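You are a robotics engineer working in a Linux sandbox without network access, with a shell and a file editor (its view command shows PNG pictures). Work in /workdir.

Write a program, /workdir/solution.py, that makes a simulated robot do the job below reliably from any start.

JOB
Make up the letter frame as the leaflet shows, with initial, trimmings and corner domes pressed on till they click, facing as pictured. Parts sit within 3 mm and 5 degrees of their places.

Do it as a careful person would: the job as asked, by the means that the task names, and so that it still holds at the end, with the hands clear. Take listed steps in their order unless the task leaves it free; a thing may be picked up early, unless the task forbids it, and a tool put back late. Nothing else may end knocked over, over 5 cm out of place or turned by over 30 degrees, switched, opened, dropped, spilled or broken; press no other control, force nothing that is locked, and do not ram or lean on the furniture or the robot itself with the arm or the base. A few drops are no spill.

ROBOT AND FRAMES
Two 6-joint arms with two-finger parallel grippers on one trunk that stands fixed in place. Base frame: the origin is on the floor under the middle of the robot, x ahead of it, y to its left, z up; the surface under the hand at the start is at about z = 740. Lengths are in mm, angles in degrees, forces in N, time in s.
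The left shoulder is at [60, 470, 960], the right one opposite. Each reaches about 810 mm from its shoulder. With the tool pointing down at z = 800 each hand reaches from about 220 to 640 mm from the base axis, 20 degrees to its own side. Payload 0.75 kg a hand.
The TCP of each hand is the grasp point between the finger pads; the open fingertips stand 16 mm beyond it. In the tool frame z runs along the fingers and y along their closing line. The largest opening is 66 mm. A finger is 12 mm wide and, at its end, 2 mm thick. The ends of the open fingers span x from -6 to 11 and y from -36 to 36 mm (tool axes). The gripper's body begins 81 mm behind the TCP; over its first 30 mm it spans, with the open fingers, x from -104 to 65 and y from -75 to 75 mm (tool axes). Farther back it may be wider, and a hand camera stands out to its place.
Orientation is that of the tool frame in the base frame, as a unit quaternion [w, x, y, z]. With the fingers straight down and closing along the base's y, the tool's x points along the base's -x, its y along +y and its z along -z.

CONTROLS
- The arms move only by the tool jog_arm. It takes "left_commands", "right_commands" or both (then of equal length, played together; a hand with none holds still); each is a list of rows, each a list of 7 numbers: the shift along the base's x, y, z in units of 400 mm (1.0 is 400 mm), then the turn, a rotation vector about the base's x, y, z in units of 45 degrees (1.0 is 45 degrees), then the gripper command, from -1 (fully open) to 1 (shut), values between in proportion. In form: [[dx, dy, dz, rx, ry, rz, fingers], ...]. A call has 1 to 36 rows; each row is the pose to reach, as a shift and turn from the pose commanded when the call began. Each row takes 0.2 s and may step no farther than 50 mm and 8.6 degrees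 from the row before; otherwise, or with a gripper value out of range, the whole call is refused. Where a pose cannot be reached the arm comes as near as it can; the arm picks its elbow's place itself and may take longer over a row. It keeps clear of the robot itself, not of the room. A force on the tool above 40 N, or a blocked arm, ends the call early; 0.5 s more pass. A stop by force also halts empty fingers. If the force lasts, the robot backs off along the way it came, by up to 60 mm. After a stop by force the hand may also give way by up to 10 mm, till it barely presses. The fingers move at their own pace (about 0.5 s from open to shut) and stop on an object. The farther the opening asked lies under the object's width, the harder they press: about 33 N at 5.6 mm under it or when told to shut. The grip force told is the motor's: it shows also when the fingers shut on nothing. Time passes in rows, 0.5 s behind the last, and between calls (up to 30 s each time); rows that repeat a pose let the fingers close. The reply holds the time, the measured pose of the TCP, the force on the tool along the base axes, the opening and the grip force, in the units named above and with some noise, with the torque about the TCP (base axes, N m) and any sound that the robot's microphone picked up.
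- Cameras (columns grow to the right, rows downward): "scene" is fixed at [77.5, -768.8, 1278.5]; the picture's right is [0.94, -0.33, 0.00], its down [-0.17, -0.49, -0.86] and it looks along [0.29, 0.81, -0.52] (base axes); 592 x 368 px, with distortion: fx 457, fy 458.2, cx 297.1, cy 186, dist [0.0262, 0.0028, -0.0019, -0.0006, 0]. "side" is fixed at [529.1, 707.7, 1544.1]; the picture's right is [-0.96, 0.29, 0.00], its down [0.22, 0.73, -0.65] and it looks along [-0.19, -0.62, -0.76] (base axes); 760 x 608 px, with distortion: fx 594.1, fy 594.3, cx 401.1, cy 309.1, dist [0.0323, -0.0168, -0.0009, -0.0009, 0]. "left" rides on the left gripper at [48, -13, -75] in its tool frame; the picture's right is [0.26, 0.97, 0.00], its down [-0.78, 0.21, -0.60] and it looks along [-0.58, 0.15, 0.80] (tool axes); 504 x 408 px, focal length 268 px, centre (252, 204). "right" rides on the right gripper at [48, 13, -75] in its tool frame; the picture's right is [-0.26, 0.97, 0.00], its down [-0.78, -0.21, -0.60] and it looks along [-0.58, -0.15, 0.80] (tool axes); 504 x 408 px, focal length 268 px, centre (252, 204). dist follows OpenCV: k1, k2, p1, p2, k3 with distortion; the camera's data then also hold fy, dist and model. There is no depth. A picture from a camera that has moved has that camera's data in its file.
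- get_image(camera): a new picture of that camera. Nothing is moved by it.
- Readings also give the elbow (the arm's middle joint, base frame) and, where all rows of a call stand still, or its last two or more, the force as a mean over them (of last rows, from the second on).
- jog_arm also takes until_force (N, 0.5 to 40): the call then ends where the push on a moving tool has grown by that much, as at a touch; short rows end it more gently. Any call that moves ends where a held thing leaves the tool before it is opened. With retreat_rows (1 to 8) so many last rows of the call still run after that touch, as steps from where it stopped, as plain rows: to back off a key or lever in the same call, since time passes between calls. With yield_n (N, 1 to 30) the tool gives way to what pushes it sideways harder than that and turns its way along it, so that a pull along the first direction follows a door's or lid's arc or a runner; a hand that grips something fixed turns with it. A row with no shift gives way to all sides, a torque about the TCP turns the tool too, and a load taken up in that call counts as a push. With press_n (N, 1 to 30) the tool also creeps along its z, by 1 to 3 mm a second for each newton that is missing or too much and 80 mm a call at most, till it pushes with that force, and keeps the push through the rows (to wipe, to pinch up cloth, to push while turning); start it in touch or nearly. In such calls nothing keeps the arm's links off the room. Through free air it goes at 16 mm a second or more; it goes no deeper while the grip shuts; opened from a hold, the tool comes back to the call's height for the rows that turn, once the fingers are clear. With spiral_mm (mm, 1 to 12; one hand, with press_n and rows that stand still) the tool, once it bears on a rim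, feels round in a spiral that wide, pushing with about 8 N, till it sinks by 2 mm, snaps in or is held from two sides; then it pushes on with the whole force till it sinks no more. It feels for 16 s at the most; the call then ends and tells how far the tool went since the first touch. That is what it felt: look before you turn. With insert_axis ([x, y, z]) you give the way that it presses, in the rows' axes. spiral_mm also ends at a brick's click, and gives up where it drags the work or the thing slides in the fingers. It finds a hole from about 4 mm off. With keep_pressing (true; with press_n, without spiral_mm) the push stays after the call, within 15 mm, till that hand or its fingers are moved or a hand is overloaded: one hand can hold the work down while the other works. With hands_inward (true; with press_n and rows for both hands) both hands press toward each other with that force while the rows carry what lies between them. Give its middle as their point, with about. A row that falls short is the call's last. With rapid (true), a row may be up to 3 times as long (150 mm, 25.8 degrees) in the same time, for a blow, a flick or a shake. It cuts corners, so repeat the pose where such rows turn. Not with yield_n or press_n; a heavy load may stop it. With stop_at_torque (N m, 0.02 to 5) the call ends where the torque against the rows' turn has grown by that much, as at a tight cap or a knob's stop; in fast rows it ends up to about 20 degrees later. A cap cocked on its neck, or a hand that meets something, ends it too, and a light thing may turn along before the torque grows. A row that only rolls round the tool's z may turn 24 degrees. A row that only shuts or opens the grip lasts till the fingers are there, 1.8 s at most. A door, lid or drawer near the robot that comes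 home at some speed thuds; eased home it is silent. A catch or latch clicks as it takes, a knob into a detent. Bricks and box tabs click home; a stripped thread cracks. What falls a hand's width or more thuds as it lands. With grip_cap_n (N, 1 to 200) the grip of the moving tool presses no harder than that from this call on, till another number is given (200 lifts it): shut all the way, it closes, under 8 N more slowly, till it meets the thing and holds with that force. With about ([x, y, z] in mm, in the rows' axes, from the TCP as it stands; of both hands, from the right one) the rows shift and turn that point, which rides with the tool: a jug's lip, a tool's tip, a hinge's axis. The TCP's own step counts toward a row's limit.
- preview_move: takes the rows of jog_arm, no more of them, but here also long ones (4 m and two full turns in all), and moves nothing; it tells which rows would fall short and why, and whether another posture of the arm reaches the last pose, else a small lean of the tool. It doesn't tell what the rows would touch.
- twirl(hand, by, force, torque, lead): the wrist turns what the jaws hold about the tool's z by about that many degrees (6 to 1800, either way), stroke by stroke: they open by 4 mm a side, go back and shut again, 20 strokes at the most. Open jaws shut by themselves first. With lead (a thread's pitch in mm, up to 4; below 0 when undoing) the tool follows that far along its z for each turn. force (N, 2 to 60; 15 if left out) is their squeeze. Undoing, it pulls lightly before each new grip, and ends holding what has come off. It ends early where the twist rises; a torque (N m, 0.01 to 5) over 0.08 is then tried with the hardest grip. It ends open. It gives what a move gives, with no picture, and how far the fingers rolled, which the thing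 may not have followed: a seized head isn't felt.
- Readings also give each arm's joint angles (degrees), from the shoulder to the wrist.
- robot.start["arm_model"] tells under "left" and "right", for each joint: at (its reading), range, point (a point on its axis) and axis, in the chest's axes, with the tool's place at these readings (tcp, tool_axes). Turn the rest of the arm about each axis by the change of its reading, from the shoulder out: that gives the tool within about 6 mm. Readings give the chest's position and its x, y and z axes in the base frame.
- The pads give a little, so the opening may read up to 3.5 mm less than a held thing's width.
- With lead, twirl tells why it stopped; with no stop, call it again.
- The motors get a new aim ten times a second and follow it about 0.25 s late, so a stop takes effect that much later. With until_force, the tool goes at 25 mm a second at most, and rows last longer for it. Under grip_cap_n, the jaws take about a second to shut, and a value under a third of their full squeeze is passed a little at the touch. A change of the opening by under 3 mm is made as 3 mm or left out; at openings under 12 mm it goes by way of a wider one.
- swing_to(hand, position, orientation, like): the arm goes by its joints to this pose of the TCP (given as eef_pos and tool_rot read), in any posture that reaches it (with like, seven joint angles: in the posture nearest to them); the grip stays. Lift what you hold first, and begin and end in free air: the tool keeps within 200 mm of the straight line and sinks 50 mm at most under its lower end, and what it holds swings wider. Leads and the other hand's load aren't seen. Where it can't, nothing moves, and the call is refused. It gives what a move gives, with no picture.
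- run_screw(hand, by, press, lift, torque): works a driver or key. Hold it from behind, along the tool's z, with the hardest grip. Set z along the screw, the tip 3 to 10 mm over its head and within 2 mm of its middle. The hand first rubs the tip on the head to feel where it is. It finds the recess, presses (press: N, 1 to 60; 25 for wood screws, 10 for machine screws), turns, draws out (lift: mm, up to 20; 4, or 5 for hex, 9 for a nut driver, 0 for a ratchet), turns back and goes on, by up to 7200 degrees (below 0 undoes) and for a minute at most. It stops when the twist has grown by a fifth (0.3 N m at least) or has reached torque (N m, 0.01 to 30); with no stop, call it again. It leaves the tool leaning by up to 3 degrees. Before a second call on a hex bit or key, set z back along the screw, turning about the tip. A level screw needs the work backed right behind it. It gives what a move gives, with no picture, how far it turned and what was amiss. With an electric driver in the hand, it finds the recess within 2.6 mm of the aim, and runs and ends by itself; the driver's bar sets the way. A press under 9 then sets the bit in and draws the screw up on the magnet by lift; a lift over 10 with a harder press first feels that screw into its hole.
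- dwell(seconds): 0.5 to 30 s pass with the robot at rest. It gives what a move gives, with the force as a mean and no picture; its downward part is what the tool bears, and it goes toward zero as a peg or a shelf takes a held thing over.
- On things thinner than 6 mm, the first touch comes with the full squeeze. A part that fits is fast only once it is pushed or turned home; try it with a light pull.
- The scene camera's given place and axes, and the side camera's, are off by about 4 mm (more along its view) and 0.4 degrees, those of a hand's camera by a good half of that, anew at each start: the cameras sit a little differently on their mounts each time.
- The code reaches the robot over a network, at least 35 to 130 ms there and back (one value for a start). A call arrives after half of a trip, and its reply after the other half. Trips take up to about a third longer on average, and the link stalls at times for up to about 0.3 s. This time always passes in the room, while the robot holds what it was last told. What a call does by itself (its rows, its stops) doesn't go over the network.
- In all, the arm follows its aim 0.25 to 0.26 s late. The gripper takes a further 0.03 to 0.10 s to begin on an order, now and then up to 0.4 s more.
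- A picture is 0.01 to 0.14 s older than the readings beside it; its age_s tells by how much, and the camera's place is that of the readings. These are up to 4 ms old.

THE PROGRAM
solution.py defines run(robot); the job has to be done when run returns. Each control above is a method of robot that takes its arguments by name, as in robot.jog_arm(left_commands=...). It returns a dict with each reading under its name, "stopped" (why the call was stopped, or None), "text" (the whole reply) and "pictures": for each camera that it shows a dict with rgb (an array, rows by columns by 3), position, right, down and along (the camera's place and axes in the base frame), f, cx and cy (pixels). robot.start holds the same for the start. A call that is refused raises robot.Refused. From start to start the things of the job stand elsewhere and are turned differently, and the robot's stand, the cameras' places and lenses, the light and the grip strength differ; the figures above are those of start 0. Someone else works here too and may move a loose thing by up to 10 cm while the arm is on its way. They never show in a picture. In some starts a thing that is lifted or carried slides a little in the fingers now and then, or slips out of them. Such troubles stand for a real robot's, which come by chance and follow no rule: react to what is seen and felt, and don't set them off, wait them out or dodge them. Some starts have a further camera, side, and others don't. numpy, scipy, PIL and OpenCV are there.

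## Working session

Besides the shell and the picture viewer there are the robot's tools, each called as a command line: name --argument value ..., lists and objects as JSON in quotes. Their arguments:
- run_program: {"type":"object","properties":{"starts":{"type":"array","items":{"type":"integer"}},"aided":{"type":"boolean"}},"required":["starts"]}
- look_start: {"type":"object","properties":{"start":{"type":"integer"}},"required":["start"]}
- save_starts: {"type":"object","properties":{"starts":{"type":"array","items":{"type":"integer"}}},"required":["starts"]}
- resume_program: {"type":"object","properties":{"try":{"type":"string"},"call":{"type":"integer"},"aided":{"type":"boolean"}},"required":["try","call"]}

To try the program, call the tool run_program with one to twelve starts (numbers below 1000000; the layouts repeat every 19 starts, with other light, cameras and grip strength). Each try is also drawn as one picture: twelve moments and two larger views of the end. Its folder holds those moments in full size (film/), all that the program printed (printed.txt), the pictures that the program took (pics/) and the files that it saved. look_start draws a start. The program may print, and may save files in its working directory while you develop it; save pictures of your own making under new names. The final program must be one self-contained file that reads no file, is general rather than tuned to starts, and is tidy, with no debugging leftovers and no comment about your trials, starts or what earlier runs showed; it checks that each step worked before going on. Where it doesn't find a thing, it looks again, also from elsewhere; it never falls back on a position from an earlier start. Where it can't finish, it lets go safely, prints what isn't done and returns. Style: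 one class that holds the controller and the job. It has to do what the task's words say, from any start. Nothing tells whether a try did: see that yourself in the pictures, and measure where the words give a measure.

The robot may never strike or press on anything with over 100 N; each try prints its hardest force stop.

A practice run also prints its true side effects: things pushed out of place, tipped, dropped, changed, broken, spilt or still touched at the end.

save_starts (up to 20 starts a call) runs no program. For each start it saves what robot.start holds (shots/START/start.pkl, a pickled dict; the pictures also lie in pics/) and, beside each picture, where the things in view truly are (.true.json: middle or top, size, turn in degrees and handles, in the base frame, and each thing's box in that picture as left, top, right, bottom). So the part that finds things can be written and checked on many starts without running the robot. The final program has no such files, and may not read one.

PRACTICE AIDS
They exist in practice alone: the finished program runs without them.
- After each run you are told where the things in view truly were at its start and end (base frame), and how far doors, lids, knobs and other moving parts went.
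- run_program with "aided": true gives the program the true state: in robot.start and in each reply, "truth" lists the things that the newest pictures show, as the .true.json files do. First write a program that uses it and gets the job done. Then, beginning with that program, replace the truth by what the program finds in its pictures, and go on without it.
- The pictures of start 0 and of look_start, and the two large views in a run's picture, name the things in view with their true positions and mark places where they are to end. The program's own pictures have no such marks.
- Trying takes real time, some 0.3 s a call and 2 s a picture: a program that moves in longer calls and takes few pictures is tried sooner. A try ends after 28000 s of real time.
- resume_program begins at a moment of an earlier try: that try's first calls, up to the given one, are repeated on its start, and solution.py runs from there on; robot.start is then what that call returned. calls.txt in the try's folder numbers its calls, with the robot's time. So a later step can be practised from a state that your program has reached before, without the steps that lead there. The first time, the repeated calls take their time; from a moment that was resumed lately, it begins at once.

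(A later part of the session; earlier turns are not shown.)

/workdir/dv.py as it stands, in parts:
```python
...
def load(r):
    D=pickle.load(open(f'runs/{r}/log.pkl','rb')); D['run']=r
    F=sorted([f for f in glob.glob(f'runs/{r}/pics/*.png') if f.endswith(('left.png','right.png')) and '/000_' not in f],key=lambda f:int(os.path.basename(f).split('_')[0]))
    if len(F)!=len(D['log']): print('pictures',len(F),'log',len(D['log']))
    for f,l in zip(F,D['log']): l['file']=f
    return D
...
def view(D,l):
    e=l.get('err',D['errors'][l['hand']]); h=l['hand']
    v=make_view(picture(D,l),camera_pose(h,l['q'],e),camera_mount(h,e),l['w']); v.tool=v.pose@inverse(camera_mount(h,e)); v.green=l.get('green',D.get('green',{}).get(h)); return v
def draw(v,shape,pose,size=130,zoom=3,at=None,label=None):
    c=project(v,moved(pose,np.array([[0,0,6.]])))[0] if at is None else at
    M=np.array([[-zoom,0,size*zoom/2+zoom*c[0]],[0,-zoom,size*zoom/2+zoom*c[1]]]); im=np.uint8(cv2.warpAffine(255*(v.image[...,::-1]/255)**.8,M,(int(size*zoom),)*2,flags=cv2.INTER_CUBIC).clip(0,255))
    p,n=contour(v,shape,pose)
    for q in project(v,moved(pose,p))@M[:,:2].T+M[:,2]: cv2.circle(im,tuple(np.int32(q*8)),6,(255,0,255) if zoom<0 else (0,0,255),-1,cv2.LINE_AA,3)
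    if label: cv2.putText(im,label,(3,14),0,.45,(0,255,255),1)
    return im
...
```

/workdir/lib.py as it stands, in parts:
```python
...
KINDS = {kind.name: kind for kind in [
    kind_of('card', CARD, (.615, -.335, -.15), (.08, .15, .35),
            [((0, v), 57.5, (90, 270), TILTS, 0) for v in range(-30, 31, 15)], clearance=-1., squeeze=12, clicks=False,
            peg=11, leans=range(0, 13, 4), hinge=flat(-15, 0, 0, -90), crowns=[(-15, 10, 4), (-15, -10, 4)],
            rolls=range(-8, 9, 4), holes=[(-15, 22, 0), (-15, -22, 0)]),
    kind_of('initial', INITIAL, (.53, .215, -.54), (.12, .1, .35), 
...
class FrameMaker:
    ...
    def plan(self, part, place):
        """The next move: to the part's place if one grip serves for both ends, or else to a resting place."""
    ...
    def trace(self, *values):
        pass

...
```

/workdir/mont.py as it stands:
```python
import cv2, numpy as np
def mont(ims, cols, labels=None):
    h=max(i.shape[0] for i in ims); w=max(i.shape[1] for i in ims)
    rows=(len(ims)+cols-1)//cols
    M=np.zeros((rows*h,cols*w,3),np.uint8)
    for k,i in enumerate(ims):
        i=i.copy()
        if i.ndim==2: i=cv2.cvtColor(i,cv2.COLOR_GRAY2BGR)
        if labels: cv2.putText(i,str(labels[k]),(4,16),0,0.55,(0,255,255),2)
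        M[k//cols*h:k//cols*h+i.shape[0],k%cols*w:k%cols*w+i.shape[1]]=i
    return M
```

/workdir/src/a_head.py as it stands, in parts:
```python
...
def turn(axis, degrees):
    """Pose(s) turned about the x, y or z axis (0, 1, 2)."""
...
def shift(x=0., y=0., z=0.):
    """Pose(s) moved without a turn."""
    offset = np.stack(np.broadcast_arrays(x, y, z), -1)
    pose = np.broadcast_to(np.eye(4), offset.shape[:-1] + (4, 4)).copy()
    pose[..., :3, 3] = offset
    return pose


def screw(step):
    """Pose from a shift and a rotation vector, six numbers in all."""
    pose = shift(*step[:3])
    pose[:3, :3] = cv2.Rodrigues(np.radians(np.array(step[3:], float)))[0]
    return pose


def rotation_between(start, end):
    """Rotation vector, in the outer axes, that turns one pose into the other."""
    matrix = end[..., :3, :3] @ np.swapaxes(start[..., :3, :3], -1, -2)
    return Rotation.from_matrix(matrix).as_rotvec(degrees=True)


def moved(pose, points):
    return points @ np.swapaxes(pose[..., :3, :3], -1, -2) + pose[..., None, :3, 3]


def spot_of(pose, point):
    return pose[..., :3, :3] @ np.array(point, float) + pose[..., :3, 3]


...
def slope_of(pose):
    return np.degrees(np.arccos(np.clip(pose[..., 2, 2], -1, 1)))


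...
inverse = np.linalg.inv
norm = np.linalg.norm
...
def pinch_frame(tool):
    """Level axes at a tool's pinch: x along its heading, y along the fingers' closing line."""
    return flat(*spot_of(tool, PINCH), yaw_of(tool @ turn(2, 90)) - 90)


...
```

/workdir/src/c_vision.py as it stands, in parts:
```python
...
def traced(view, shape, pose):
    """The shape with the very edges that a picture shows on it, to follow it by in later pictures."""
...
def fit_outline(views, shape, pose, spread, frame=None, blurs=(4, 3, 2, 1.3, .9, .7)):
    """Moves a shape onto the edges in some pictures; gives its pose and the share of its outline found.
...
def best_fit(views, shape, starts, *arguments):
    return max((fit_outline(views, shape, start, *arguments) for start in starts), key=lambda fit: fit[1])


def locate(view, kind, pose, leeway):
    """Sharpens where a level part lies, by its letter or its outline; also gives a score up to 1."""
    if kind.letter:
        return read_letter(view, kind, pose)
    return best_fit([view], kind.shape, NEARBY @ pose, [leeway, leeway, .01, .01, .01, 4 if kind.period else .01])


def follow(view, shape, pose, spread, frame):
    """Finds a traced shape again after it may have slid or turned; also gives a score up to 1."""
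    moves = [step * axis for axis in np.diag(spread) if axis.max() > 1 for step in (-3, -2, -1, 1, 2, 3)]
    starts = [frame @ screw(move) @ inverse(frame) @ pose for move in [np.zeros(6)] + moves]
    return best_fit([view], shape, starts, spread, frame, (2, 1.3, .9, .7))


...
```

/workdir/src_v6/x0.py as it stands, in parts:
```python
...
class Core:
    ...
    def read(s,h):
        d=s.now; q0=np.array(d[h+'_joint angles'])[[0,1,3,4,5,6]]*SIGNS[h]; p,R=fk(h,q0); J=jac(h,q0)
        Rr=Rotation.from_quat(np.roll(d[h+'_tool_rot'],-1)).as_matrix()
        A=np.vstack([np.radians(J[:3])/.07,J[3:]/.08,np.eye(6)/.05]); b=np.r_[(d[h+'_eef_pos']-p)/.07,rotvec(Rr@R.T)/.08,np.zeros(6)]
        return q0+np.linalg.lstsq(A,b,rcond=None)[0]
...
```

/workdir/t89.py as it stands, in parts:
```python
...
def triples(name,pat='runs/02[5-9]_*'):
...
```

```bash
cd /workdir; for f in runs/*/trace.txt; do n=$(grep -c ' shut ' $f); echo -n "$(basename $(dirname $f)):$n "; done; echo; cat > t93.py <<'E'
import glob,re,os
for f in sorted(glob.glob('runs/*/trace.txt')):
    T=open(f).read().split('\n'); name=''; shut=''; plan=''
    for i,t in enumerate(T):
        if '=====' in t: name=t.split('=====')[1].split('[')[0]
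        if ' shut ' in t: shut=t
        if ' plan ' in t: plan=t
        if 'STOP' in t and ('left the tool' in t or 'slipped' in t):
            nxt=[x for x in T[i:i+14] if 'askew' in x or 'inspect' in x][:4]
            print(f.split('/')[1],name,'|',plan[:40],'|',shut[:22],'|',t.split()[0],re.findall(r'row \d+|slipped',t),'|',[x[:0]+' '.join(x.split()[-12:])[:46] for x in nxt if 'askew' in x])
E
python3 t93.py; grep -h '>>' runs/029*/trace.txt | sed 's/^ *>> [0-9]* //' | sed 's/[0-9.-]\+/N/g' | sort | uniq -c | sort -rn | head -20
```

```text
018_start19:8 019_start19:7 019_start21:7 020_start33:28 020_start38:32 021_start12:2 021_start33:25 021_start35:25 021_start38:26 022_start20:9 022_start22:3 022_start23:6 022_start24:5 022_start25:3 022_start26:6 022_start27:5 022_start30:12 022_start31:7 022_start32:6 022_start34:11 022_start37:7 023_start39:29 023_start49:18 023_start51:9 023_start56:36 025_start41:24 025_start42:27 025_start43:26 025_start44:23 025_start45:27 025_start46:24 025_start50:21 025_start53:30 025_start58:29 025_start68:25 025_start70:27 025_start75:33 029_start60:23 029_start61:31 029_start62:24 029_start67:27 029_start72:28 029_start73:26 029_start74:32 029_start82:25 029_start87:29 029_start88:23 029_start89:27 029_start94:35 
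023_start49  initial  | 261 plan left 18.50 tilt 45.00 rest (lea | 284 shut 26.80 0.34 [0 | 392 ['row 1'] | ['408 askew 0.71 [612.8 3.5 750.9] 1.57 2.08']
023_start56  initial  | 245 plan left 2.85 tilt 35.00 rest (lean | 275 shut 24.10 0.66 [- | 276 ['row 4'] | ['293 askew 0.69 [426.3 8.6 740.3] 0.60 0.08']
025_start43  short moulding  | 1493 plan left 4.89 tilt 20.00 rest ([34 | 1526 shut 20.80 0.48 [ | 1528 ['row 5'] | ['1547 askew 0.35 [597.7 305.7 739.8] 0.89 -0.35']
025_start50  leaf sprig  | 1940 plan right 0.98 tilt 35.00 rest ([2 | 1954 shut 26.90 0.67 [ | 1965 ['row 2'] | ['1980 askew 0.79 [242.9 -3.9 745.3] 36.43 0.94', '2040 askew 0.78 [244.5 -4.6 741.3] 0.40 1.21']
025_start58  long moulding  | 1272 plan left 3.27 tilt 25.00 rest (lea | 1293 shut 20.70 0.63 [ | 1295 ['row 4'] | ['1311 askew 0.69 [510.7 214.5 737.6] 0.43 -3.04']
025_start68  butterfly  | 1049 plan left 6.43 tilt 45.00 rest (lea | 1022 shut 25.20 0.52 [ | 1066 ['row 4'] | ['1082 askew 0.12 [389.2 3.0 753.2] 45.48 8.00']
025_start68  leaf sprig  | 1125 plan right 17.32 tilt 40.00 rest (l | 1157 shut 33.30 0.71 [ | 1160 ['row 3'] | ['1175 askew 0.33 [551.7 -68.5 759.6] 114.33 -5.']
025_start68  short moulding  | 1601 plan right 1.95 tilt 20.00 rest (le | 1634 shut 20.80 0.62 [ | 1666 ['row 21'] | ['1684 askew 0.62 [571.4 -133.6 739.1] 0.36 -1.3']
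029_start87  butterfly  | 1117 plan left 10.86 tilt 45.00 rest (le | 1033 shut 38.90 0.70 [ | 1134 ['row 3'] | ['1150 askew 0.09 [374.2 5.1 749.8] 108.46 -15.3']
029_start89  initial  | 196 plan right 0.61 tilt 15.00 rest (lea | 216 shut 24.80 0.67 [1 | 218 ['row 5'] | ['240 askew 0.66 [288.9 -107.4 739.8] 0.75 -0.68']
029_start89  short moulding  | 1312 plan right 0.19 tilt 5.00 rest (lea | 1328 shut 20.80 0.64 [ | 1330 ['row 4'] | ['1349 askew 0.39 [299.2 42.3 750.2] 40.11 3.01']
    178 heard: snap
      2 stopped in row N (right hand): the held thing left the tool; the commanded pose is now the measured one
      1 stopped in row N (left hand): the held thing left the tool; the commanded pose is now the measured one
      1 stopped in row N (left hand): the force on the tool passed its limit at N N (the readings are from after the stop); the commanded pose is now the measured one
```

```bash
cd /workdir/src; for f in e13 e14 e16 e17 e10; do echo "--- $f"; cat $f.py | cut -c1-220; done; cat ../plans.py; cat ../t73.py | head -30
```

```text
--- e13
def run(robot):
    b=Dev(robot); s=b
    try:
        s.parts = [Record(kind=KINDS[name], pose=None, done=False, regrips=0) for name, *_ in STEPS]
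        s.prepare(); s.survey(); seen=set()
        for part in s.parts[5:12]:
            k=part.kind; s.tag=k.name; s.trace('=====',k.name); first=k.name not in seen; seen.add(k.name); k.squeeze=10 if first else 16
            if not s.inspect(part): continue
            if first:
                s.press_home(part,range(6,37,5)); s.inspect(part)
            grips=s.grips_for(part); rel=s.relief(part); c={h:s.grip_costs(h,grips,part.pose,rel,14) for h in HANDS}
            move=s.best_move(grips,c,c); h=move.hand; s.trace('tilt',180-slope_of(move.grip))
            if not s.pick_up(part,move): continue
            s.trace('force',s.now[h+'_gripper_force'])
            held=s.held; s.rise(h,30); v=s.look(h); seen2,sc=s.seen_in_fingers(v); s.trace('lifted',sc,(seen2-held.seen)[:3,3],s.now[h+'_gripper_width'])
            tool=part.pose@inverse(held.pose); s.lower_onto(h,shift(z=1.5)@tool,held.pose[:3,3])
            s.bear_down(h,held.pose[:3,3],[(f,np.inf) for f in (3,5,7,9,11,14,17)],700); s.look(h); s.held=None
            for cap in (14,18,22,26,30,200):
                s.play(h,[s.aim[h]]*3,move.width+8); s.play(h,[s.aim[h]]*8,0,grip_cap_n=cap); s.trace('cap',cap,s.now[h+'_gripper_width'],s.now[h+'_gripper_force'])
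                if 'crack' in s.now['text']: break
            s.let_go(h,move.width+10)
    except Exception: traceback.print_exc()
    finally: b.save(); print('calls',b.robot.n,'pictures',len(b.log),'cpu',round(time.process_time()))
--- e14
def drops(s):
    rng=np.random.default_rng(1)
    s.parts = [Record(kind=KINDS[name], pose=None, done=False, regrips=0) for name, *_ in STEPS]
    s.survey()
    # turning a snapped rose
    name,*pl=STEPS[6]; s.fit_part(name,flat(*pl)); part=[p for p in s.parts if p.done][0]
    grips=s.grips_for(part); rel=s.relief(part); c={h:s.grip_costs(h,grips,part.pose,rel,14) for h in HANDS}; move=s.best_move(grips,c,c); h=move.hand
    tool=part.pose@move.grip; s.travel(h,shift(z=33)@tool,move.width+14); s.lower_onto(h,tool,PINCH); s.set_fingers(h,0,grip_cap_n=22); s.look(h)
    t0=s.tool(h); s.glide(h,part.pose@turn(2,12)@inverse(part.pose)@t0,2); s.trace('twisted',rotation_between(t0,s.tool(h)),s.now[h+'_moment']); s.let_go(h,move.width+8)
    pose,score=measure(s.look(h),part.kind,part.pose); s.trace('turned by',score,yaw_of(pose)-yaw_of(part.pose),[x for x in s.truth or [] if x['name']==name])
    for idx,tip in ((0,0),(2,0),(3,50),(5,0),(8,45),(10,0),(11,0),(16,0),(17,50),(7,0),(9,0),(4,0),(18,0),(1,0),(14,0)):
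        name,*pl=STEPS[idx]; place=flat(*pl); s.tag=name; s.trace('=====',name)
        part=min([p for p in s.parts if p.kind.name==name and not p.done and not p.regrips],key=lambda p:norm((p.pose-s.board@place)[:2,3]))
        try:
            if not s.inspect(part): continue
            grips=s.grips_for(part); rel=s.relief(part); c={h:s.grip_costs(h,grips,part.pose,rel,14) for h in HANDS}; move=s.best_move(grips,c,c); h=move.hand
            if not s.pick_up(part,move): continue
            tl=180-slope_of(move.grip); tgt=spot_of(s.board@place,(0,0,0)); nat=np.degrees(np.arctan2(*(tgt-SHOULDER[h])[1::-1]))
            far=shift(*tgt)@shift(z=50)@pointing(nat,tl+tip); away=(s.tool(h)-far)[:3,3]*[1,1,0]; away*=60/norm(away)
            s.travel(h,shift(*away)@far); s.check_hold(); s.held=None
            path=[s.joints_for(h,shift(*away*f)@far) for f in (.6,.2,-.2,-.6)]; path=[q+play_of_joints(h,q)[0] for q in path]
            if tip: s.play(h,path[:2]); s.play(h,[s.aim[h]]*3,move.width+16)
            else: s.play(h,path,move.width+16)
        except InterruptedError as e: s.trace('stop',e)
        part.regrips=1; s.held=None; s.play(h,[s.aim[h]]*3,66); s.rise(h,15)
        p=spot_of(s.tool(h),PINCH); V=[]; pts=moved(flat(*(tgt[:2]+away[:2]*.3),752,0),circle(part.kind.size/2,0))
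        for k in range(3):
            V.append(s.look_at(pts,140+.6*part.kind.size,unlike=V))
            if k==0:
                T=[x for x in s.truth or [] if part.kind.name.split()[-1] in x['name']]; s.trace('truth',[(x['name'],x['centre'],x['tilt']) for x in T if x['centre'][1]>s.board[1,3]-150])
        part.pose=flat(*tgt[:2],748,0)
def run(robot):
    b=Dev(robot)
    try:
        b.prepare()
        if abs(b.board[0,3]-440)<20 and b.board[1,3]<0: drops(b)
        else: b.prepare=lambda:0; b.do_job()
    except Exception: traceback.print_exc()
    finally: b.save(); print('calls',b.robot.n,'pictures',len(b.log),'cpu',round(time.process_time()))
--- e16
import re
def run(robot):
    b=FrameMaker(robot); h='left'; out=[]
    for hd,t,r in [(-81,0,0),(-81,0,4),(-81,0,8),(-81,0,-4),(-81,10,0),(-81,-10,0),(-90,0,0),(-90,25,0),(-60,0,0),(-45,20,0),(0,0,0),(0,25,0),(-150,0,0),(-150,25,0),(-30,-20,0)]:
        R=pointing(hd,t); R=turn(1,r)@R
        b.swing(h,backward(h,shift(330,144,900)@R))
        for x in (215,230,240,245,250,255,260,270,285):
            zs=[]; lo,step=880,5
            for step in (5,.5):
                Z=lo-step*np.arange(34 if step>1 else 12); rows=[[(x-330)/400,0,(z-900)/400,0,0,0,-1] for z in Z]
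                m=re.search(r'\(row (\d+): ([^;]*)',robot.preview_move(left_commands=rows)['text'])
                if not m: lo=None if step>1 else Z[-1]; break
                lo=Z[max(int(m[1])-2,0)]
            out.append((hd,t,r,x,lo,m and m[2]))
    pickle.dump(out,open('lim.pkl','wb'))
--- e17
def run(robot):
    b=Dev(robot); R=[]
    try:
        for hand in HANDS:
            pose = shift(290, 400 * SIDE[hand], 940) @ pointing(-10 * SIDE[hand], 0); b.swing(hand, backward(hand, pose))
        hand='left'
        b.travel(hand,shift(420,40*SIDE[hand],860)@pointing(-40*SIDE[hand],0)); base=b.aim[hand].copy()
        def rec(t): R.append((t,b.aim[hand]-base,b.readings(hand)-base,b.now['time_s']))
        for t,rows,step in (('zero',2,[0,0,0]),('el2',2,[0,0,.1]),('elswing',0,[0,0,.1]),('el1',1,[0,0,.1]),('el6',6,[0,0,.1]),('sh2',2,[0,.08,0]),('shswing',0,[0,.08,0]),('wa2',2,[.05,0,0]),('waswing',0,[.05,0,0])):
            b.swing(hand,base+[-3,0,-3,0,0,0]); b.swing(hand,base); rec(t)
            for k in range(1,14):
                q=base+k*np.r_[step,0,0,0]
                if rows: b.play(hand,[q]*rows)
                else: b.swing(hand,q)
                rec(t)
    except Exception: traceback.print_exc()
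    import itertools
    for t,g in itertools.groupby(R,lambda r:r[0]):
        g=list(g); print(t,'dt',round((g[-1][3]-g[0][3])/13,2))
        for j in (0,1,2,4): print('  ',j,' '.join(f'{r[2][j]:.2f}' for r in g))
--- e10
def run(robot):
    b=Dev(robot)
    try:
        b.tag='cal'; b.prepare(); b.report()
        rng=np.random.default_rng(int(abs(b.board[0,3]*1000)))
        T={}
        def add():
            for t in b.truth or []: T[(t['name'],round(t['centre'][0]/10),round(t['centre'][1]/10))]=t
        b.truth=robot.start['truth']; add(); cx,cy=b.board[:2,3]
        for h,x,y in(('left',-110,330),('left',-20,330),('left',-170,120),('left',-200,-40),('right',-210,-60),('right',-150,-290),('right',-50,-290)):
            b.tag='survey'; b.travel(h,shift(max(cx+x,260),cy+y,900)@pointing(-15*SIDE[h],0)); b.look(h); add()
            if (h,y)==('left',-40): b.park(h)
        D=[t for t in T.values() if t['name']=='corner dome']; yaw=D[0]['yaw']; c=np.mean([t['centre'] for t in D],0)
        tray=flat(c[0],c[1],744,yaw)@inverse(flat(332.5,-254,744,-97)); print(len(D),c,yaw)
        b.right_limit=min(t['centre'][1] for t in T.values())-60
        P=dict(large0=(411,-234),large1=(284,-277),small0=(358,-169),small1=(456,-356),medium=(337,-342),medium2=(337,-342),sprig=(480,-188),sprig2=(480,-188),fly=(462,-298),fly2=(462,-298),white=(417,-177),blue=(291,-21
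        for name,p in P.items():
            p=moved(tray,np.array([[*p,744.]]))[0]; k=0; a0=rng.uniform(0,360)
            n=2 if name in('white','blue','yellow') else 4
            for i in range(n):
                for tr in range(40):
                    hd=wrapped(a0+360/n*i+rng.normal()*(10+3*tr)); t=rng.choice([0,0,10,20,30,40]); back=rng.uniform(-12,5)
                    pose=shift(*p)@shift(z=30+tip_drop(t))@turn(2,hd)@shift(x=back-t*.3)@pointing(0,t); W=moved(pose,hand_points('right',66))
                    if strain(backward('right',pose))<3 and b.past_leaflet(W).max()<25 and (W[:,2]>b.floor_for_travel(W)-22).all(): break
                else: continue
                b.tag=name; b.travel('right',pose,66); b.look('right')
        b.park('right')
    except Exception: traceback.print_exc()
    finally: b.save()
from inst import *
import json
B={0:(437,70),1:(490,73),2:(532,66),3:(442,70),4:(547,64),5:(541,-74),6:(439,53),7:(493,80),8:(491,22),9:(488,68),10:(484,69),11:(589,17),12:(440,-30),13:(441,-19),14:(541,14),15:(543,17),16:(537,-22),17:(495,123),18:(593,76)}
NAME=dict(large='large rose',small='small rose',medium='medium rose',dome='corner dome',sprig='leaf sprig',fly='butterfly',white='white bead',blue='blue bead',yellow='yellow bead')
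ERR=dict(zip([12,11,5,9,2,0,2,14,0,12,14,16,0],pickle.load(open('errs.pkl','rb'))))
import glob
for d in sorted(glob.glob('runs/02[2-9]_*')):
    try: L=pickle.load(open(d+'/log.pkl','rb'))
    except Exception: continue
    k=int(d.split('start')[1])%19; B[k]=tuple(L['board'][:2,3]); ERR[k]=L['errors']
def scene(n):
    T={}
    for f in glob.glob(f'shots/{n}/pics/*.true.json'):
        j=json.load(open(f)); j=j if isinstance(j,list) else j.get('things') or list(j.values())[0]
        for t in j: T[(t['name'],*t['centre'])]=t
    M=[t for t in T.values() if t['name']=='corner dome']; c=np.mean([t['centre'] for t in M],0); tray=flat(c[0],c[1],744,M[0]['yaw'])@inverse(flat(332.5,-254,744,-97))
    b=FrameMaker.__new__(FrameMaker); b.board=flat(*B[n],748,-90); b.riser=None; b.active=None; b.parts=[]; b.errors=ERR.get(n,{h:np.zeros(30) for h in HANDS})
    def add(name,pose): b.parts.append(Record(kind=KINDS[name],pose=pose,done=False,regrips=0,suspect=False,askew=False,bad_grips=[]))
    for k,(x,y,a) in REF.items(): add(NAME[k.rstrip('0123')],tray@flat(x,y,744,dict(white=300,blue=30,yellow=40).get(k,a)-97))
    for t in T.values():
        nm={'mount card':'card','dotted initial':'initial'}.get(t['name'],t['name'])
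        if nm in('card','initial','long moulding','short moulding'): add(nm,flat(*t['centre'][:2],t['foot_top_z'][0],t['yaw']))
    b.tray=tray@flat(377,-259.5,744,-97); b.right_limit=moved(b.tray,TRAY_RIM.solids[0])[:,1].min()-10
    return b
if __name__=='__main__':
  for n in map(int,sys.argv[1:]) if sys.argv[1:] else range(19):
    b=scene(n); o=f'{n:2d} '; t=time.time()
    for name,*pl in STEPS:
        place=flat(*pl); L=[p for p in b.parts if p.kind.name==name and not p.done]
        if not L: o+=' ?'+name; continue
        part=min(L,key=lambda p:norm((p.pose-b.board@place)[:2,3])); o+=' '+''.join(w[0] for w in name.split())+':'
        if name=='card': b.riser=part.pose
        for i in range(3):
            m=b.plan(part,place); tl=180-slope_of(m.grip); o+=f"{m.hand[0].upper()}{'-' if m.grip[2,0]>1e-3 else ''}{tl:.0f}"+('>' if m.rest is not None else (f'l{slope_of(m.ending.lean):.0f}' if slope_of(m.ending.lean)>1 else '')+'e'*m.ending.early)
            if m.rest is None or m.cost>100: o+=f'({m.cost:.0f})' if m.cost>7 else ''; break
            part.pose=m.rest; part.regrips+=1
        part.done=True; part.pose=b.board@place
    print(o,f'{time.time()-t:.0f}s',flush=True)
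from dv import *
import multiprocessing as mp
def mk(D,l):
    b=FrameMaker.__new__(FrameMaker); b.board=l['board']; b.tray=l['tray']; b.riser=l['riser']; b.doubts=[]; b.right_limit=moved(b.tray,TRAY_RIM.solids[0])[:,1].min()-10
    b.parts=[Record(kind=KINDS[n],pose=p,done=d) for n,p,d in l['parts']]; return b
def job(r):
    D=load(r); L=D['log']; out=[]
    for line in open(f'runs/{r}/trace.txt'):
        w=line.replace('[',' ').replace(']',' ').split()
        if len(w)>2 and w[1]=='askew':
            i=max(k for k,l in enumerate(L) if l['n']<=int(w[0])); ls=L[i-2:i+1]; V=[view(D,l) for l in ls]; kind=KINDS[L[i]['name']]
            xy=np.array(w[3:5],float); P=min((p for n,p,d in L[i]['parts'] if n==kind.name and not d and p is not None),key=lambda p:norm(p[:2,3]-xy))
            up=best_fit(V,kind.shape,NEARBY@P,[3,3,1.5,1,1,6])[1]
            T=[t for t in L[i]['truth'] or [] if kind.name.split()[-1] in t['name'] and norm(t['centre'][:2]-xy)<25]
            if float(w[2])>.5 and (float(w[6])>min(12,500/kind.size) or float(w[7])>3) and kind.name!='card': out.append(f"{r[9:]} {w[0]} {kind.name} agree {w[2]} slope {w[6]} low {w[7]} upright {up:.2f} true {[t['tilt'] for t in T]}")
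    return out
if __name__=='__main__':
    for o in mp.Pool(4).map(job,[os.path.basename(d) for d in sorted(glob.glob('runs/025_*'))]): print(*o,sep='\n') if o else 0
    for r,n,name,true in (('025_start53',1100,'long moulding',(334.4,-6.8,45.7)),('025_start53',1287,'short moulding',(334.4,-6.8,165.7)),('025_start43',1535,'short moulding',(619,299,161.5))):
        D=load(r); l=[l for l in D['log'] if l['n']==n][0]; b=mk(D,l); p=min((p for p in b.parts if p.kind.name==name and not p.done),key=lambda p:norm(p.pose[:2,3]-true[:2])); P,s=b.find_near(view(D,l),p); print(r,P[:2,3],yaw_of(P),s,true)
```

```bash
cd /workdir; cat > t94.py <<'E'
from dv import *
D=load('029_start89'); K=KINDS['short moulding']; L=[l for l in D['log'] if 1338<=l['n']<=1349]; V=[view(D,l) for l in L]
p=[x[1] for x in L[-1]['parts'] if x[0]==K.name and not x[2]][0]; mid=shift(z=6)
ims=[]
for roll in (90,-90,180,0):
    t=time.time(); drop=-moved(turn(0,roll)@inverse(mid),K.corners)[:,2].min()
    S=[p@shift(x,y,drop)@turn(0,roll)@inverse(mid) for x in range(-40,41,10) for y in (-6,0,6)]
    R=sorted((fit_outline(V,K.shape,s,[5,5,2,3,2,3],s@mid,(4,3,2)) for s in S),key=lambda f:-f[1])
    q,s=best_fit(V,K.shape,[r[0] for r in R[:4]],[5,5,5,3,3,3]); print(roll,R[0][1],s,spot_of(q,(0,0,6)),slope_of(q),time.time()-t)
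    if abs(roll)==90: ims+=[draw(v,K.shape,q,300,1.6,None,f'{roll} {s:.2f}') for v in V]
cv2.imwrite('v.png',mont(ims,3))
E
python3 t94.py
```

```text
90 0.7017293689128784 0.6449649837764305 [287.03  46.06 749.4 ] 90.3374851903217 2.5926320552825928
-90 0.4984668872040364 0.40934004320090506 [290.05  54.28 749.33] 88.92205746436576 2.734757423400879
180 0.33958387456824246 0.24885156441669828 [291.26  44.18 747.35] 170.63972625699253 2.7438230514526367
0 0.3845192750190052 0.2787454772093573 [290.44  44.39 742.5 ] 4.792867513778104 2.6768252849578857
```

View /workdir/v.png

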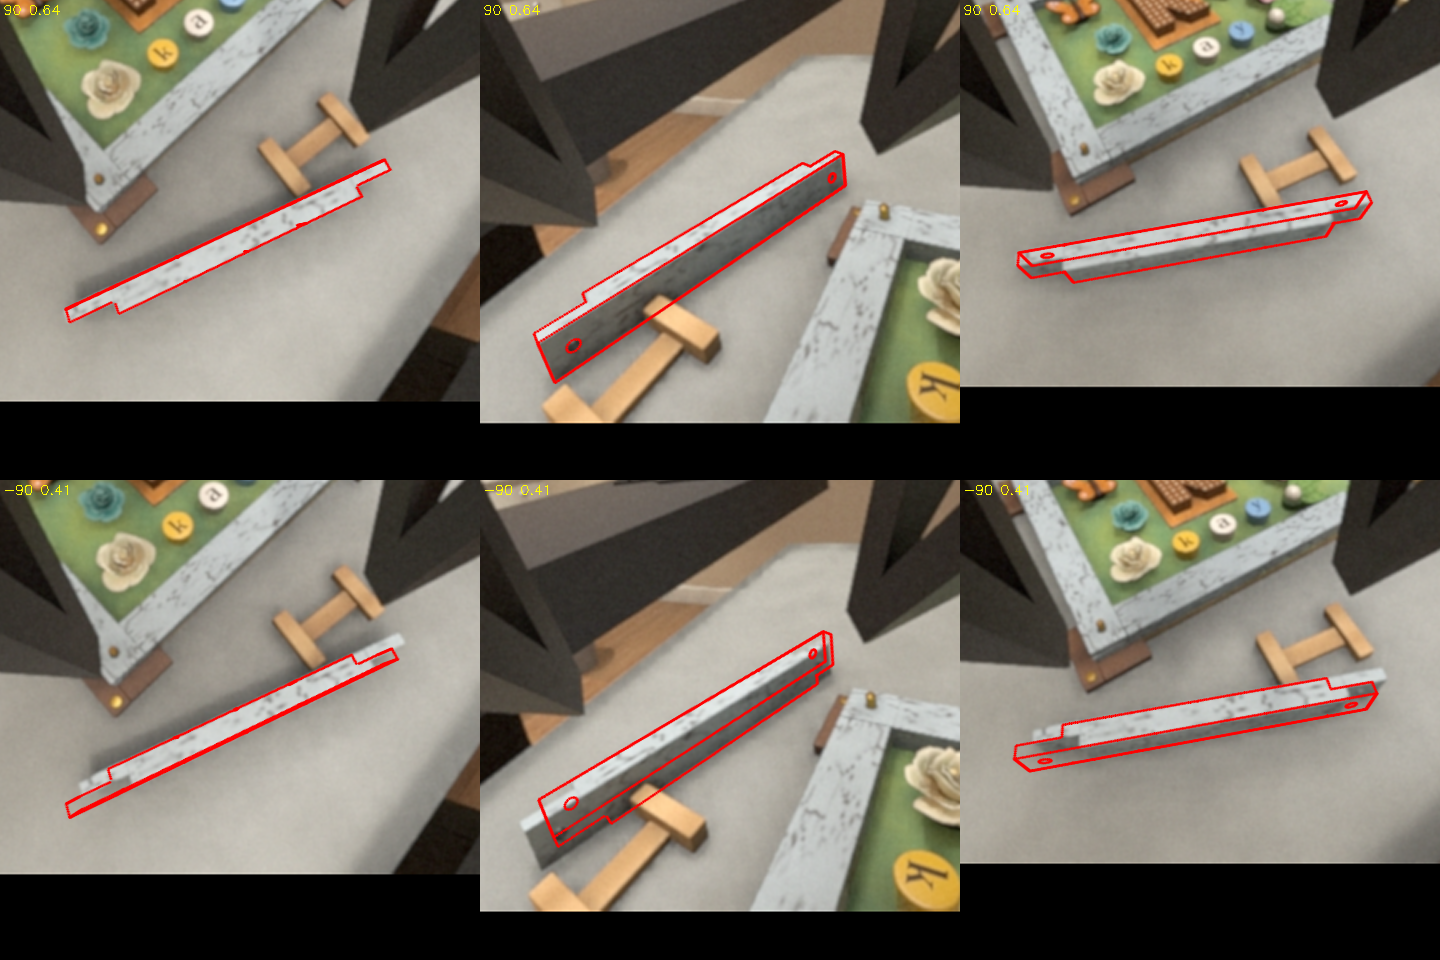

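```bash
cd /workdir; grep -l ' cap ' runs/*/trace.txt; grep -h '=====\| cap \|crack\|force' $(grep -l ' cap ' runs/*/trace.txt) | cut -c1-110 | grep -v 'cap 1[48]\|cap 2[26]' | head -50; cat ed.py
```

```text
runs/019_start19/trace.txt
runs/019_start21/trace.txt
137 ===== large rose
178 force 7.80
   >> 208 heard: crack
208 cap 30 22.60 33.00
210 ===== small rose
252 force 8.50
282 cap 30 19.50 32.60
284 cap 200 19.90 32.90
286 ===== medium rose
334 force 9.10
364 cap 30 21.40 32.70
366 cap 200 21.40 32.70
368 ===== small rose
395 force 13.90
425 cap 30 19.90 33.20
427 cap 200 20.30 33.50
429 ===== large rose
453 force 14.60
   >> 480 heard: crack
480 cap 30 23.40 33.30
482 ===== butterfly
533 force 7.90
562 cap 30 24.20 32.80
564 cap 200 24.20 33.00
566 ===== leaf sprig
614 force 9.40
642 cap 30 13.70 33.10
644 cap 200 13.70 33.20
130 ===== large rose
174 force 8.70
   >> 205 heard: crack
205 cap 30 20.80 33.10
207 ===== small rose
260 force 8.10
296 cap 30 19.80 32.70
298 cap 200 19.50 33.30
300 ===== medium rose
339 force 7.60
375 cap 30 21.10 32.90
377 cap 200 20.80 32.90
379 ===== small rose
404 ===== large rose
423 ===== butterfly
476 ===== leaf sprig
import sys
def ed(f,*pairs):
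    s=open('/workdir/src/'+f).read()
    for a,b in zip(pairs[::2],pairs[1::2]):
        assert s.count(a)==1,(f,s.count(a),a)
        s=s.replace(a,b)
    open('/workdir/src/'+f,'w').write(s)
```

```bash
cd /workdir; cat > t95.py <<'E'
from t89 import *
import multiprocessing as mp
def job(name):
    K=KINDS[name]; out=[]
    for r,n,V,p,rise in triples(name,'runs/029_*'):
        a,sa=locate(V[1],K,shift(z=rise)@p,3); e=traced(V[2],K.shape,a); tool=V[3].tool; f=pinch_frame(tool)
        spot=min((g[0] for g in K.grips),key=lambda s:norm((inverse(f)@spot_of(a,(*s[:2],0)).tolist().__add__([1]))[:2]))
        c=shift(*-(inverse(f)@np.r_[spot_of(a,(*spot[:2],0)),1])[1]*f[:3,1])@a
        g,s=follow(V[3],e,c,[1.6,.7,.01,.01,.01,3 if name=='leaf sprig' else K.swivel],f)
        S=[f@screw([x,0,0,0,t,0])@inverse(f)@c for x in(-4,-2,0,2,4) for t in(-16,-8,0,8,16)]
        g2,s2=best_fit([V[3]],e,S,[2,.7,1,.01,8,K.swivel],f,(3,2,1.3,.9,.7))
        out.append((s,s2,r[9:],n,180-slope_of(tool),(inverse(f)@(g-c))[:2,3],(inverse(f)@(g2-c))[:3,3],f[:3,:3].T@rotation_between(c,g2)))
    out.sort(key=lambda o:o[0])
    t=f'{name} n={len(out)} {np.percentile([o[0] for o in out],[0,10,25,50,90])} gain {np.percentile([o[1]-o[0] for o in out],[10,50,90])}\n'
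    for o in out:
        if o[0]<.42 or o[1]-o[0]>.1: t+='   %.2f %.2f %s:%d tilt %.0f %s | %s %s\n'%o
    return t
if __name__=='__main__':
    for t in mp.Pool(2).map(job,list(KINDS),1): print(t,end='')
E
time python3 t95.py
```

```text
card n=16 [0.39 0.5  0.64 0.8  0.9 ] gain [0.   0.06 0.24]
   0.39 0.56 72:179 tilt 29 [ 1.73 -0.23] | [-1.38  0.46  2.34] [-0.    0.26  0.46]
   0.44 0.66 88:147 tilt 10 [ 1.65 -0.08] | [ 1.03 -0.27  1.76] [-0.   -0.12 -0.02]
   0.63 0.89 87:195 tilt 50 [ 1.56 -0.08] | [-0.34 -0.48  0.64] [ 0.   -0.05 -0.38]
   0.64 0.87 94:181 tilt 30 [ 2.5  -0.77] | [ 1.31 -1.39  1.  ] [ 0.   -0.02  1.24]
   0.67 0.91 94:146 tilt 0 [0.44 0.56] | [0.4  0.39 0.82] [0.02 0.06 0.11]
   0.81 0.92 74:141 tilt 5 [0.2 0.6] | [0.17 0.5  0.41] [-0.01  0.1  -0.17]
initial n=14 [0.3  0.39 0.59 0.68 0.84] gain [-0.03  0.03  0.24]
   0.30 0.77 67:219 tilt 30 [2.08 0.38] | [-0.04  0.21  1.52] [ 0.   -0.6  -2.47]
   0.31 0.30 89:303 tilt 35 [-0.02  0.36] | [ 3.51  0.21 -1.26] [0.   0.11 1.26]
   0.57 0.81 94:226 tilt 35 [0.9  0.53] | [-0.5   0.3   0.95] [-0.    0.26 -2.28]
   0.58 0.81 87:240 tilt 45 [ 3.08 -0.89] | [ 0.31 -0.5   1.06] [0.   0.1  0.06]
   0.62 0.72 89:244 tilt 15 [ 0.62 -0.39] | [ 0.21 -0.22  0.7 ] [-0.   -0.01  0.11]
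   0.68 0.81 60:250 tilt 30 [0.01 0.38] | [-0.57  0.25  0.58] [-0.   -0.03 -3.13]
long moulding n=27 [0.49 0.49 0.52 0.61 0.7 ] gain [-0.    0.03  0.16]
   0.49 0.62 94:1452 tilt 35 [1.02 0.35] | [ 0.18 -0.2   1.07] [-0.   -0.22  0.01]
   0.49 0.68 61:1252 tilt 5 [2.9  0.14] | [ 1.25 -0.12  1.52] [-0.   -0.33 -0.01]
   0.49 0.62 73:1206 tilt 15 [1.81 0.31] | [-0.18 -0.    1.23] [ 0.    0.   -0.12]
   0.50 0.64 62:962 tilt 15 [ 0.94 -0.01] | [-0.07 -0.29  1.08] [ 0.    0.09 -0.21]
   0.50 0.69 88:1213 tilt 15 [3.95 0.28] | [2.01 0.05 1.23] [ 0.   -0.17 -0.16]
   0.51 0.69 73:1321 tilt 15 [2.21 0.31] | [0.94 0.08 1.61] [-0.   -0.05  0.02]
   0.56 0.69 60:1053 tilt 5 [0.17 0.21] | [-0.79 -0.02  1.27] [ 0.   -0.   -0.08]
short moulding n=34 [0.45 0.5  0.53 0.63 0.7 ] gain [0.   0.02 0.11]
   0.45 0.60 61:1406 tilt 35 [ 4.33 -0.45] | [0.8  0.23 1.26] [-0.   -0.01  0.07]
   0.49 0.60 67:1233 tilt 5 [1.21 0.1 ] | [-0.56 -0.3   1.54] [0.   0.24 0.12]
   0.50 0.60 62:1164 tilt 15 [4.07 0.27] | [ 0.95 -0.16  1.41] [ 0.   -0.09  0.23]
   0.51 0.61 72:1277 tilt 10 [3.02 0.31] | [1.44 0.08 1.14] [-0.   -0.09 -0.12]
   0.52 0.66 61:1354 tilt 15 [4.26 0.42] | [ 0.98 -0.17  1.89] [ 0.   -0.01 -0.02]
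   0.54 0.67 94:1655 tilt 35 [ 0.86 -0.14] | [0.33 0.15 0.61] [0.   0.06 0.16]
butterfly n=22 [0.3  0.53 0.55 0.59 0.68] gain [0.01 0.03 0.1 ]
   0.30 0.43 88:753 tilt 35 [ 2.53 -0.21] | [ 2.46 -0.51  0.65] [-0.01 10.89  0.14]
   0.31 0.34 94:1263 tilt 30 [-0.12  0.17] | [-0.06 -0.79  1.25] [-0.    7.14 -4.27]
   0.53 0.65 62:831 tilt 36 [4.13 0.86] | [2.33 1.09 0.98] [-0.   -0.74  0.28]
   0.59 0.70 73:877 tilt 45 [3.62 0.61] | [2.13 0.39 0.59] [ 0.   -0.65 -0.93]
leaf sprig n=26 [0.18 0.52 0.59 0.62 0.71] gain [-0.04 -0.    0.1 ]
   0.18 0.46 74:1174 tilt 40 [0.76 0.81] | [2.78 0.47 2.63] [ 0.   -0.65  0.  ]
   0.46 0.59 60:943 tilt 40 [3.27 0.56] | [-0.61 -0.01  1.64] [ 0.    0.15 -0.  ]
   0.50 0.63 74:1036 tilt 40 [4.17 0.47] | [1.18 0.12 1.33] [-0.   -0.08  0.  ]
small rose n=37 [0.48 0.55 0.6  0.63 0.73] gain [-0.    0.01  0.07]
   0.61 0.78 72:722 tilt 0 [ 0.12 -0.2 ] | [-0.86  0.11  2.15] [-0.   -0.2   0.05]
medium rose n=17 [0.   0.57 0.62 0.7  0.76] gain [0.   0.01 0.02]
   0.00 0.00 87:668 tilt 0 [ 0. -0.] | [-1.86 -0.   -0.01] [ -0. -16.   0.]
large rose n=31 [0.49 0.51 0.55 0.59 0.65] gain [0.   0.01 0.04]
blue bead n=13 [0.65 0.66 0.68 0.7  0.77] gain [0.   0.01 0.04]
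white bead n=13 [0.63 0.64 0.65 0.73 0.8 ] gain [0.   0.01 0.11]
   0.64 0.79 61:345 tilt 35 [ 2.47 -0.48] | [ 0.72 -0.24  1.05] [ 0.   -0.09 -0.  ]
   0.68 0.81 72:422 tilt 25 [ 2.63 -0.19] | [1.25 0.07 1.2 ] [-0.   -0.34 -0.  ]
yellow bead n=16 [0.57 0.59 0.63 0.67 0.75] gain [0.   0.01 0.04]
corner dome n=64 [0.37 0.51 0.56 0.63 0.74] gain [0.   0.02 0.07]
   0.37 0.43 89:1867 tilt 5 [ 0.68 -0.1 ] | [-1.78 -0.25  3.21] [0.   4.03 0.  ]
   0.48 0.75 82:1269 tilt 40 [3.99 0.39] | [ 1.03 -0.12  1.76] [ 0.   -0.85  0.  ]
   0.53 0.67 74:1670 tilt 35 [2.   0.04] | [ 0.4  -0.1   1.15] [ 0.   -0.61  0.  ]
   0.59 0.74 94:1798 tilt 55 [ 2.73 -0.11] | [-0.93  0.28  1.04] [0.   0.27 0.  ]
real	1m56.457s
user	3m34.053s
sys	0m0.947s
```

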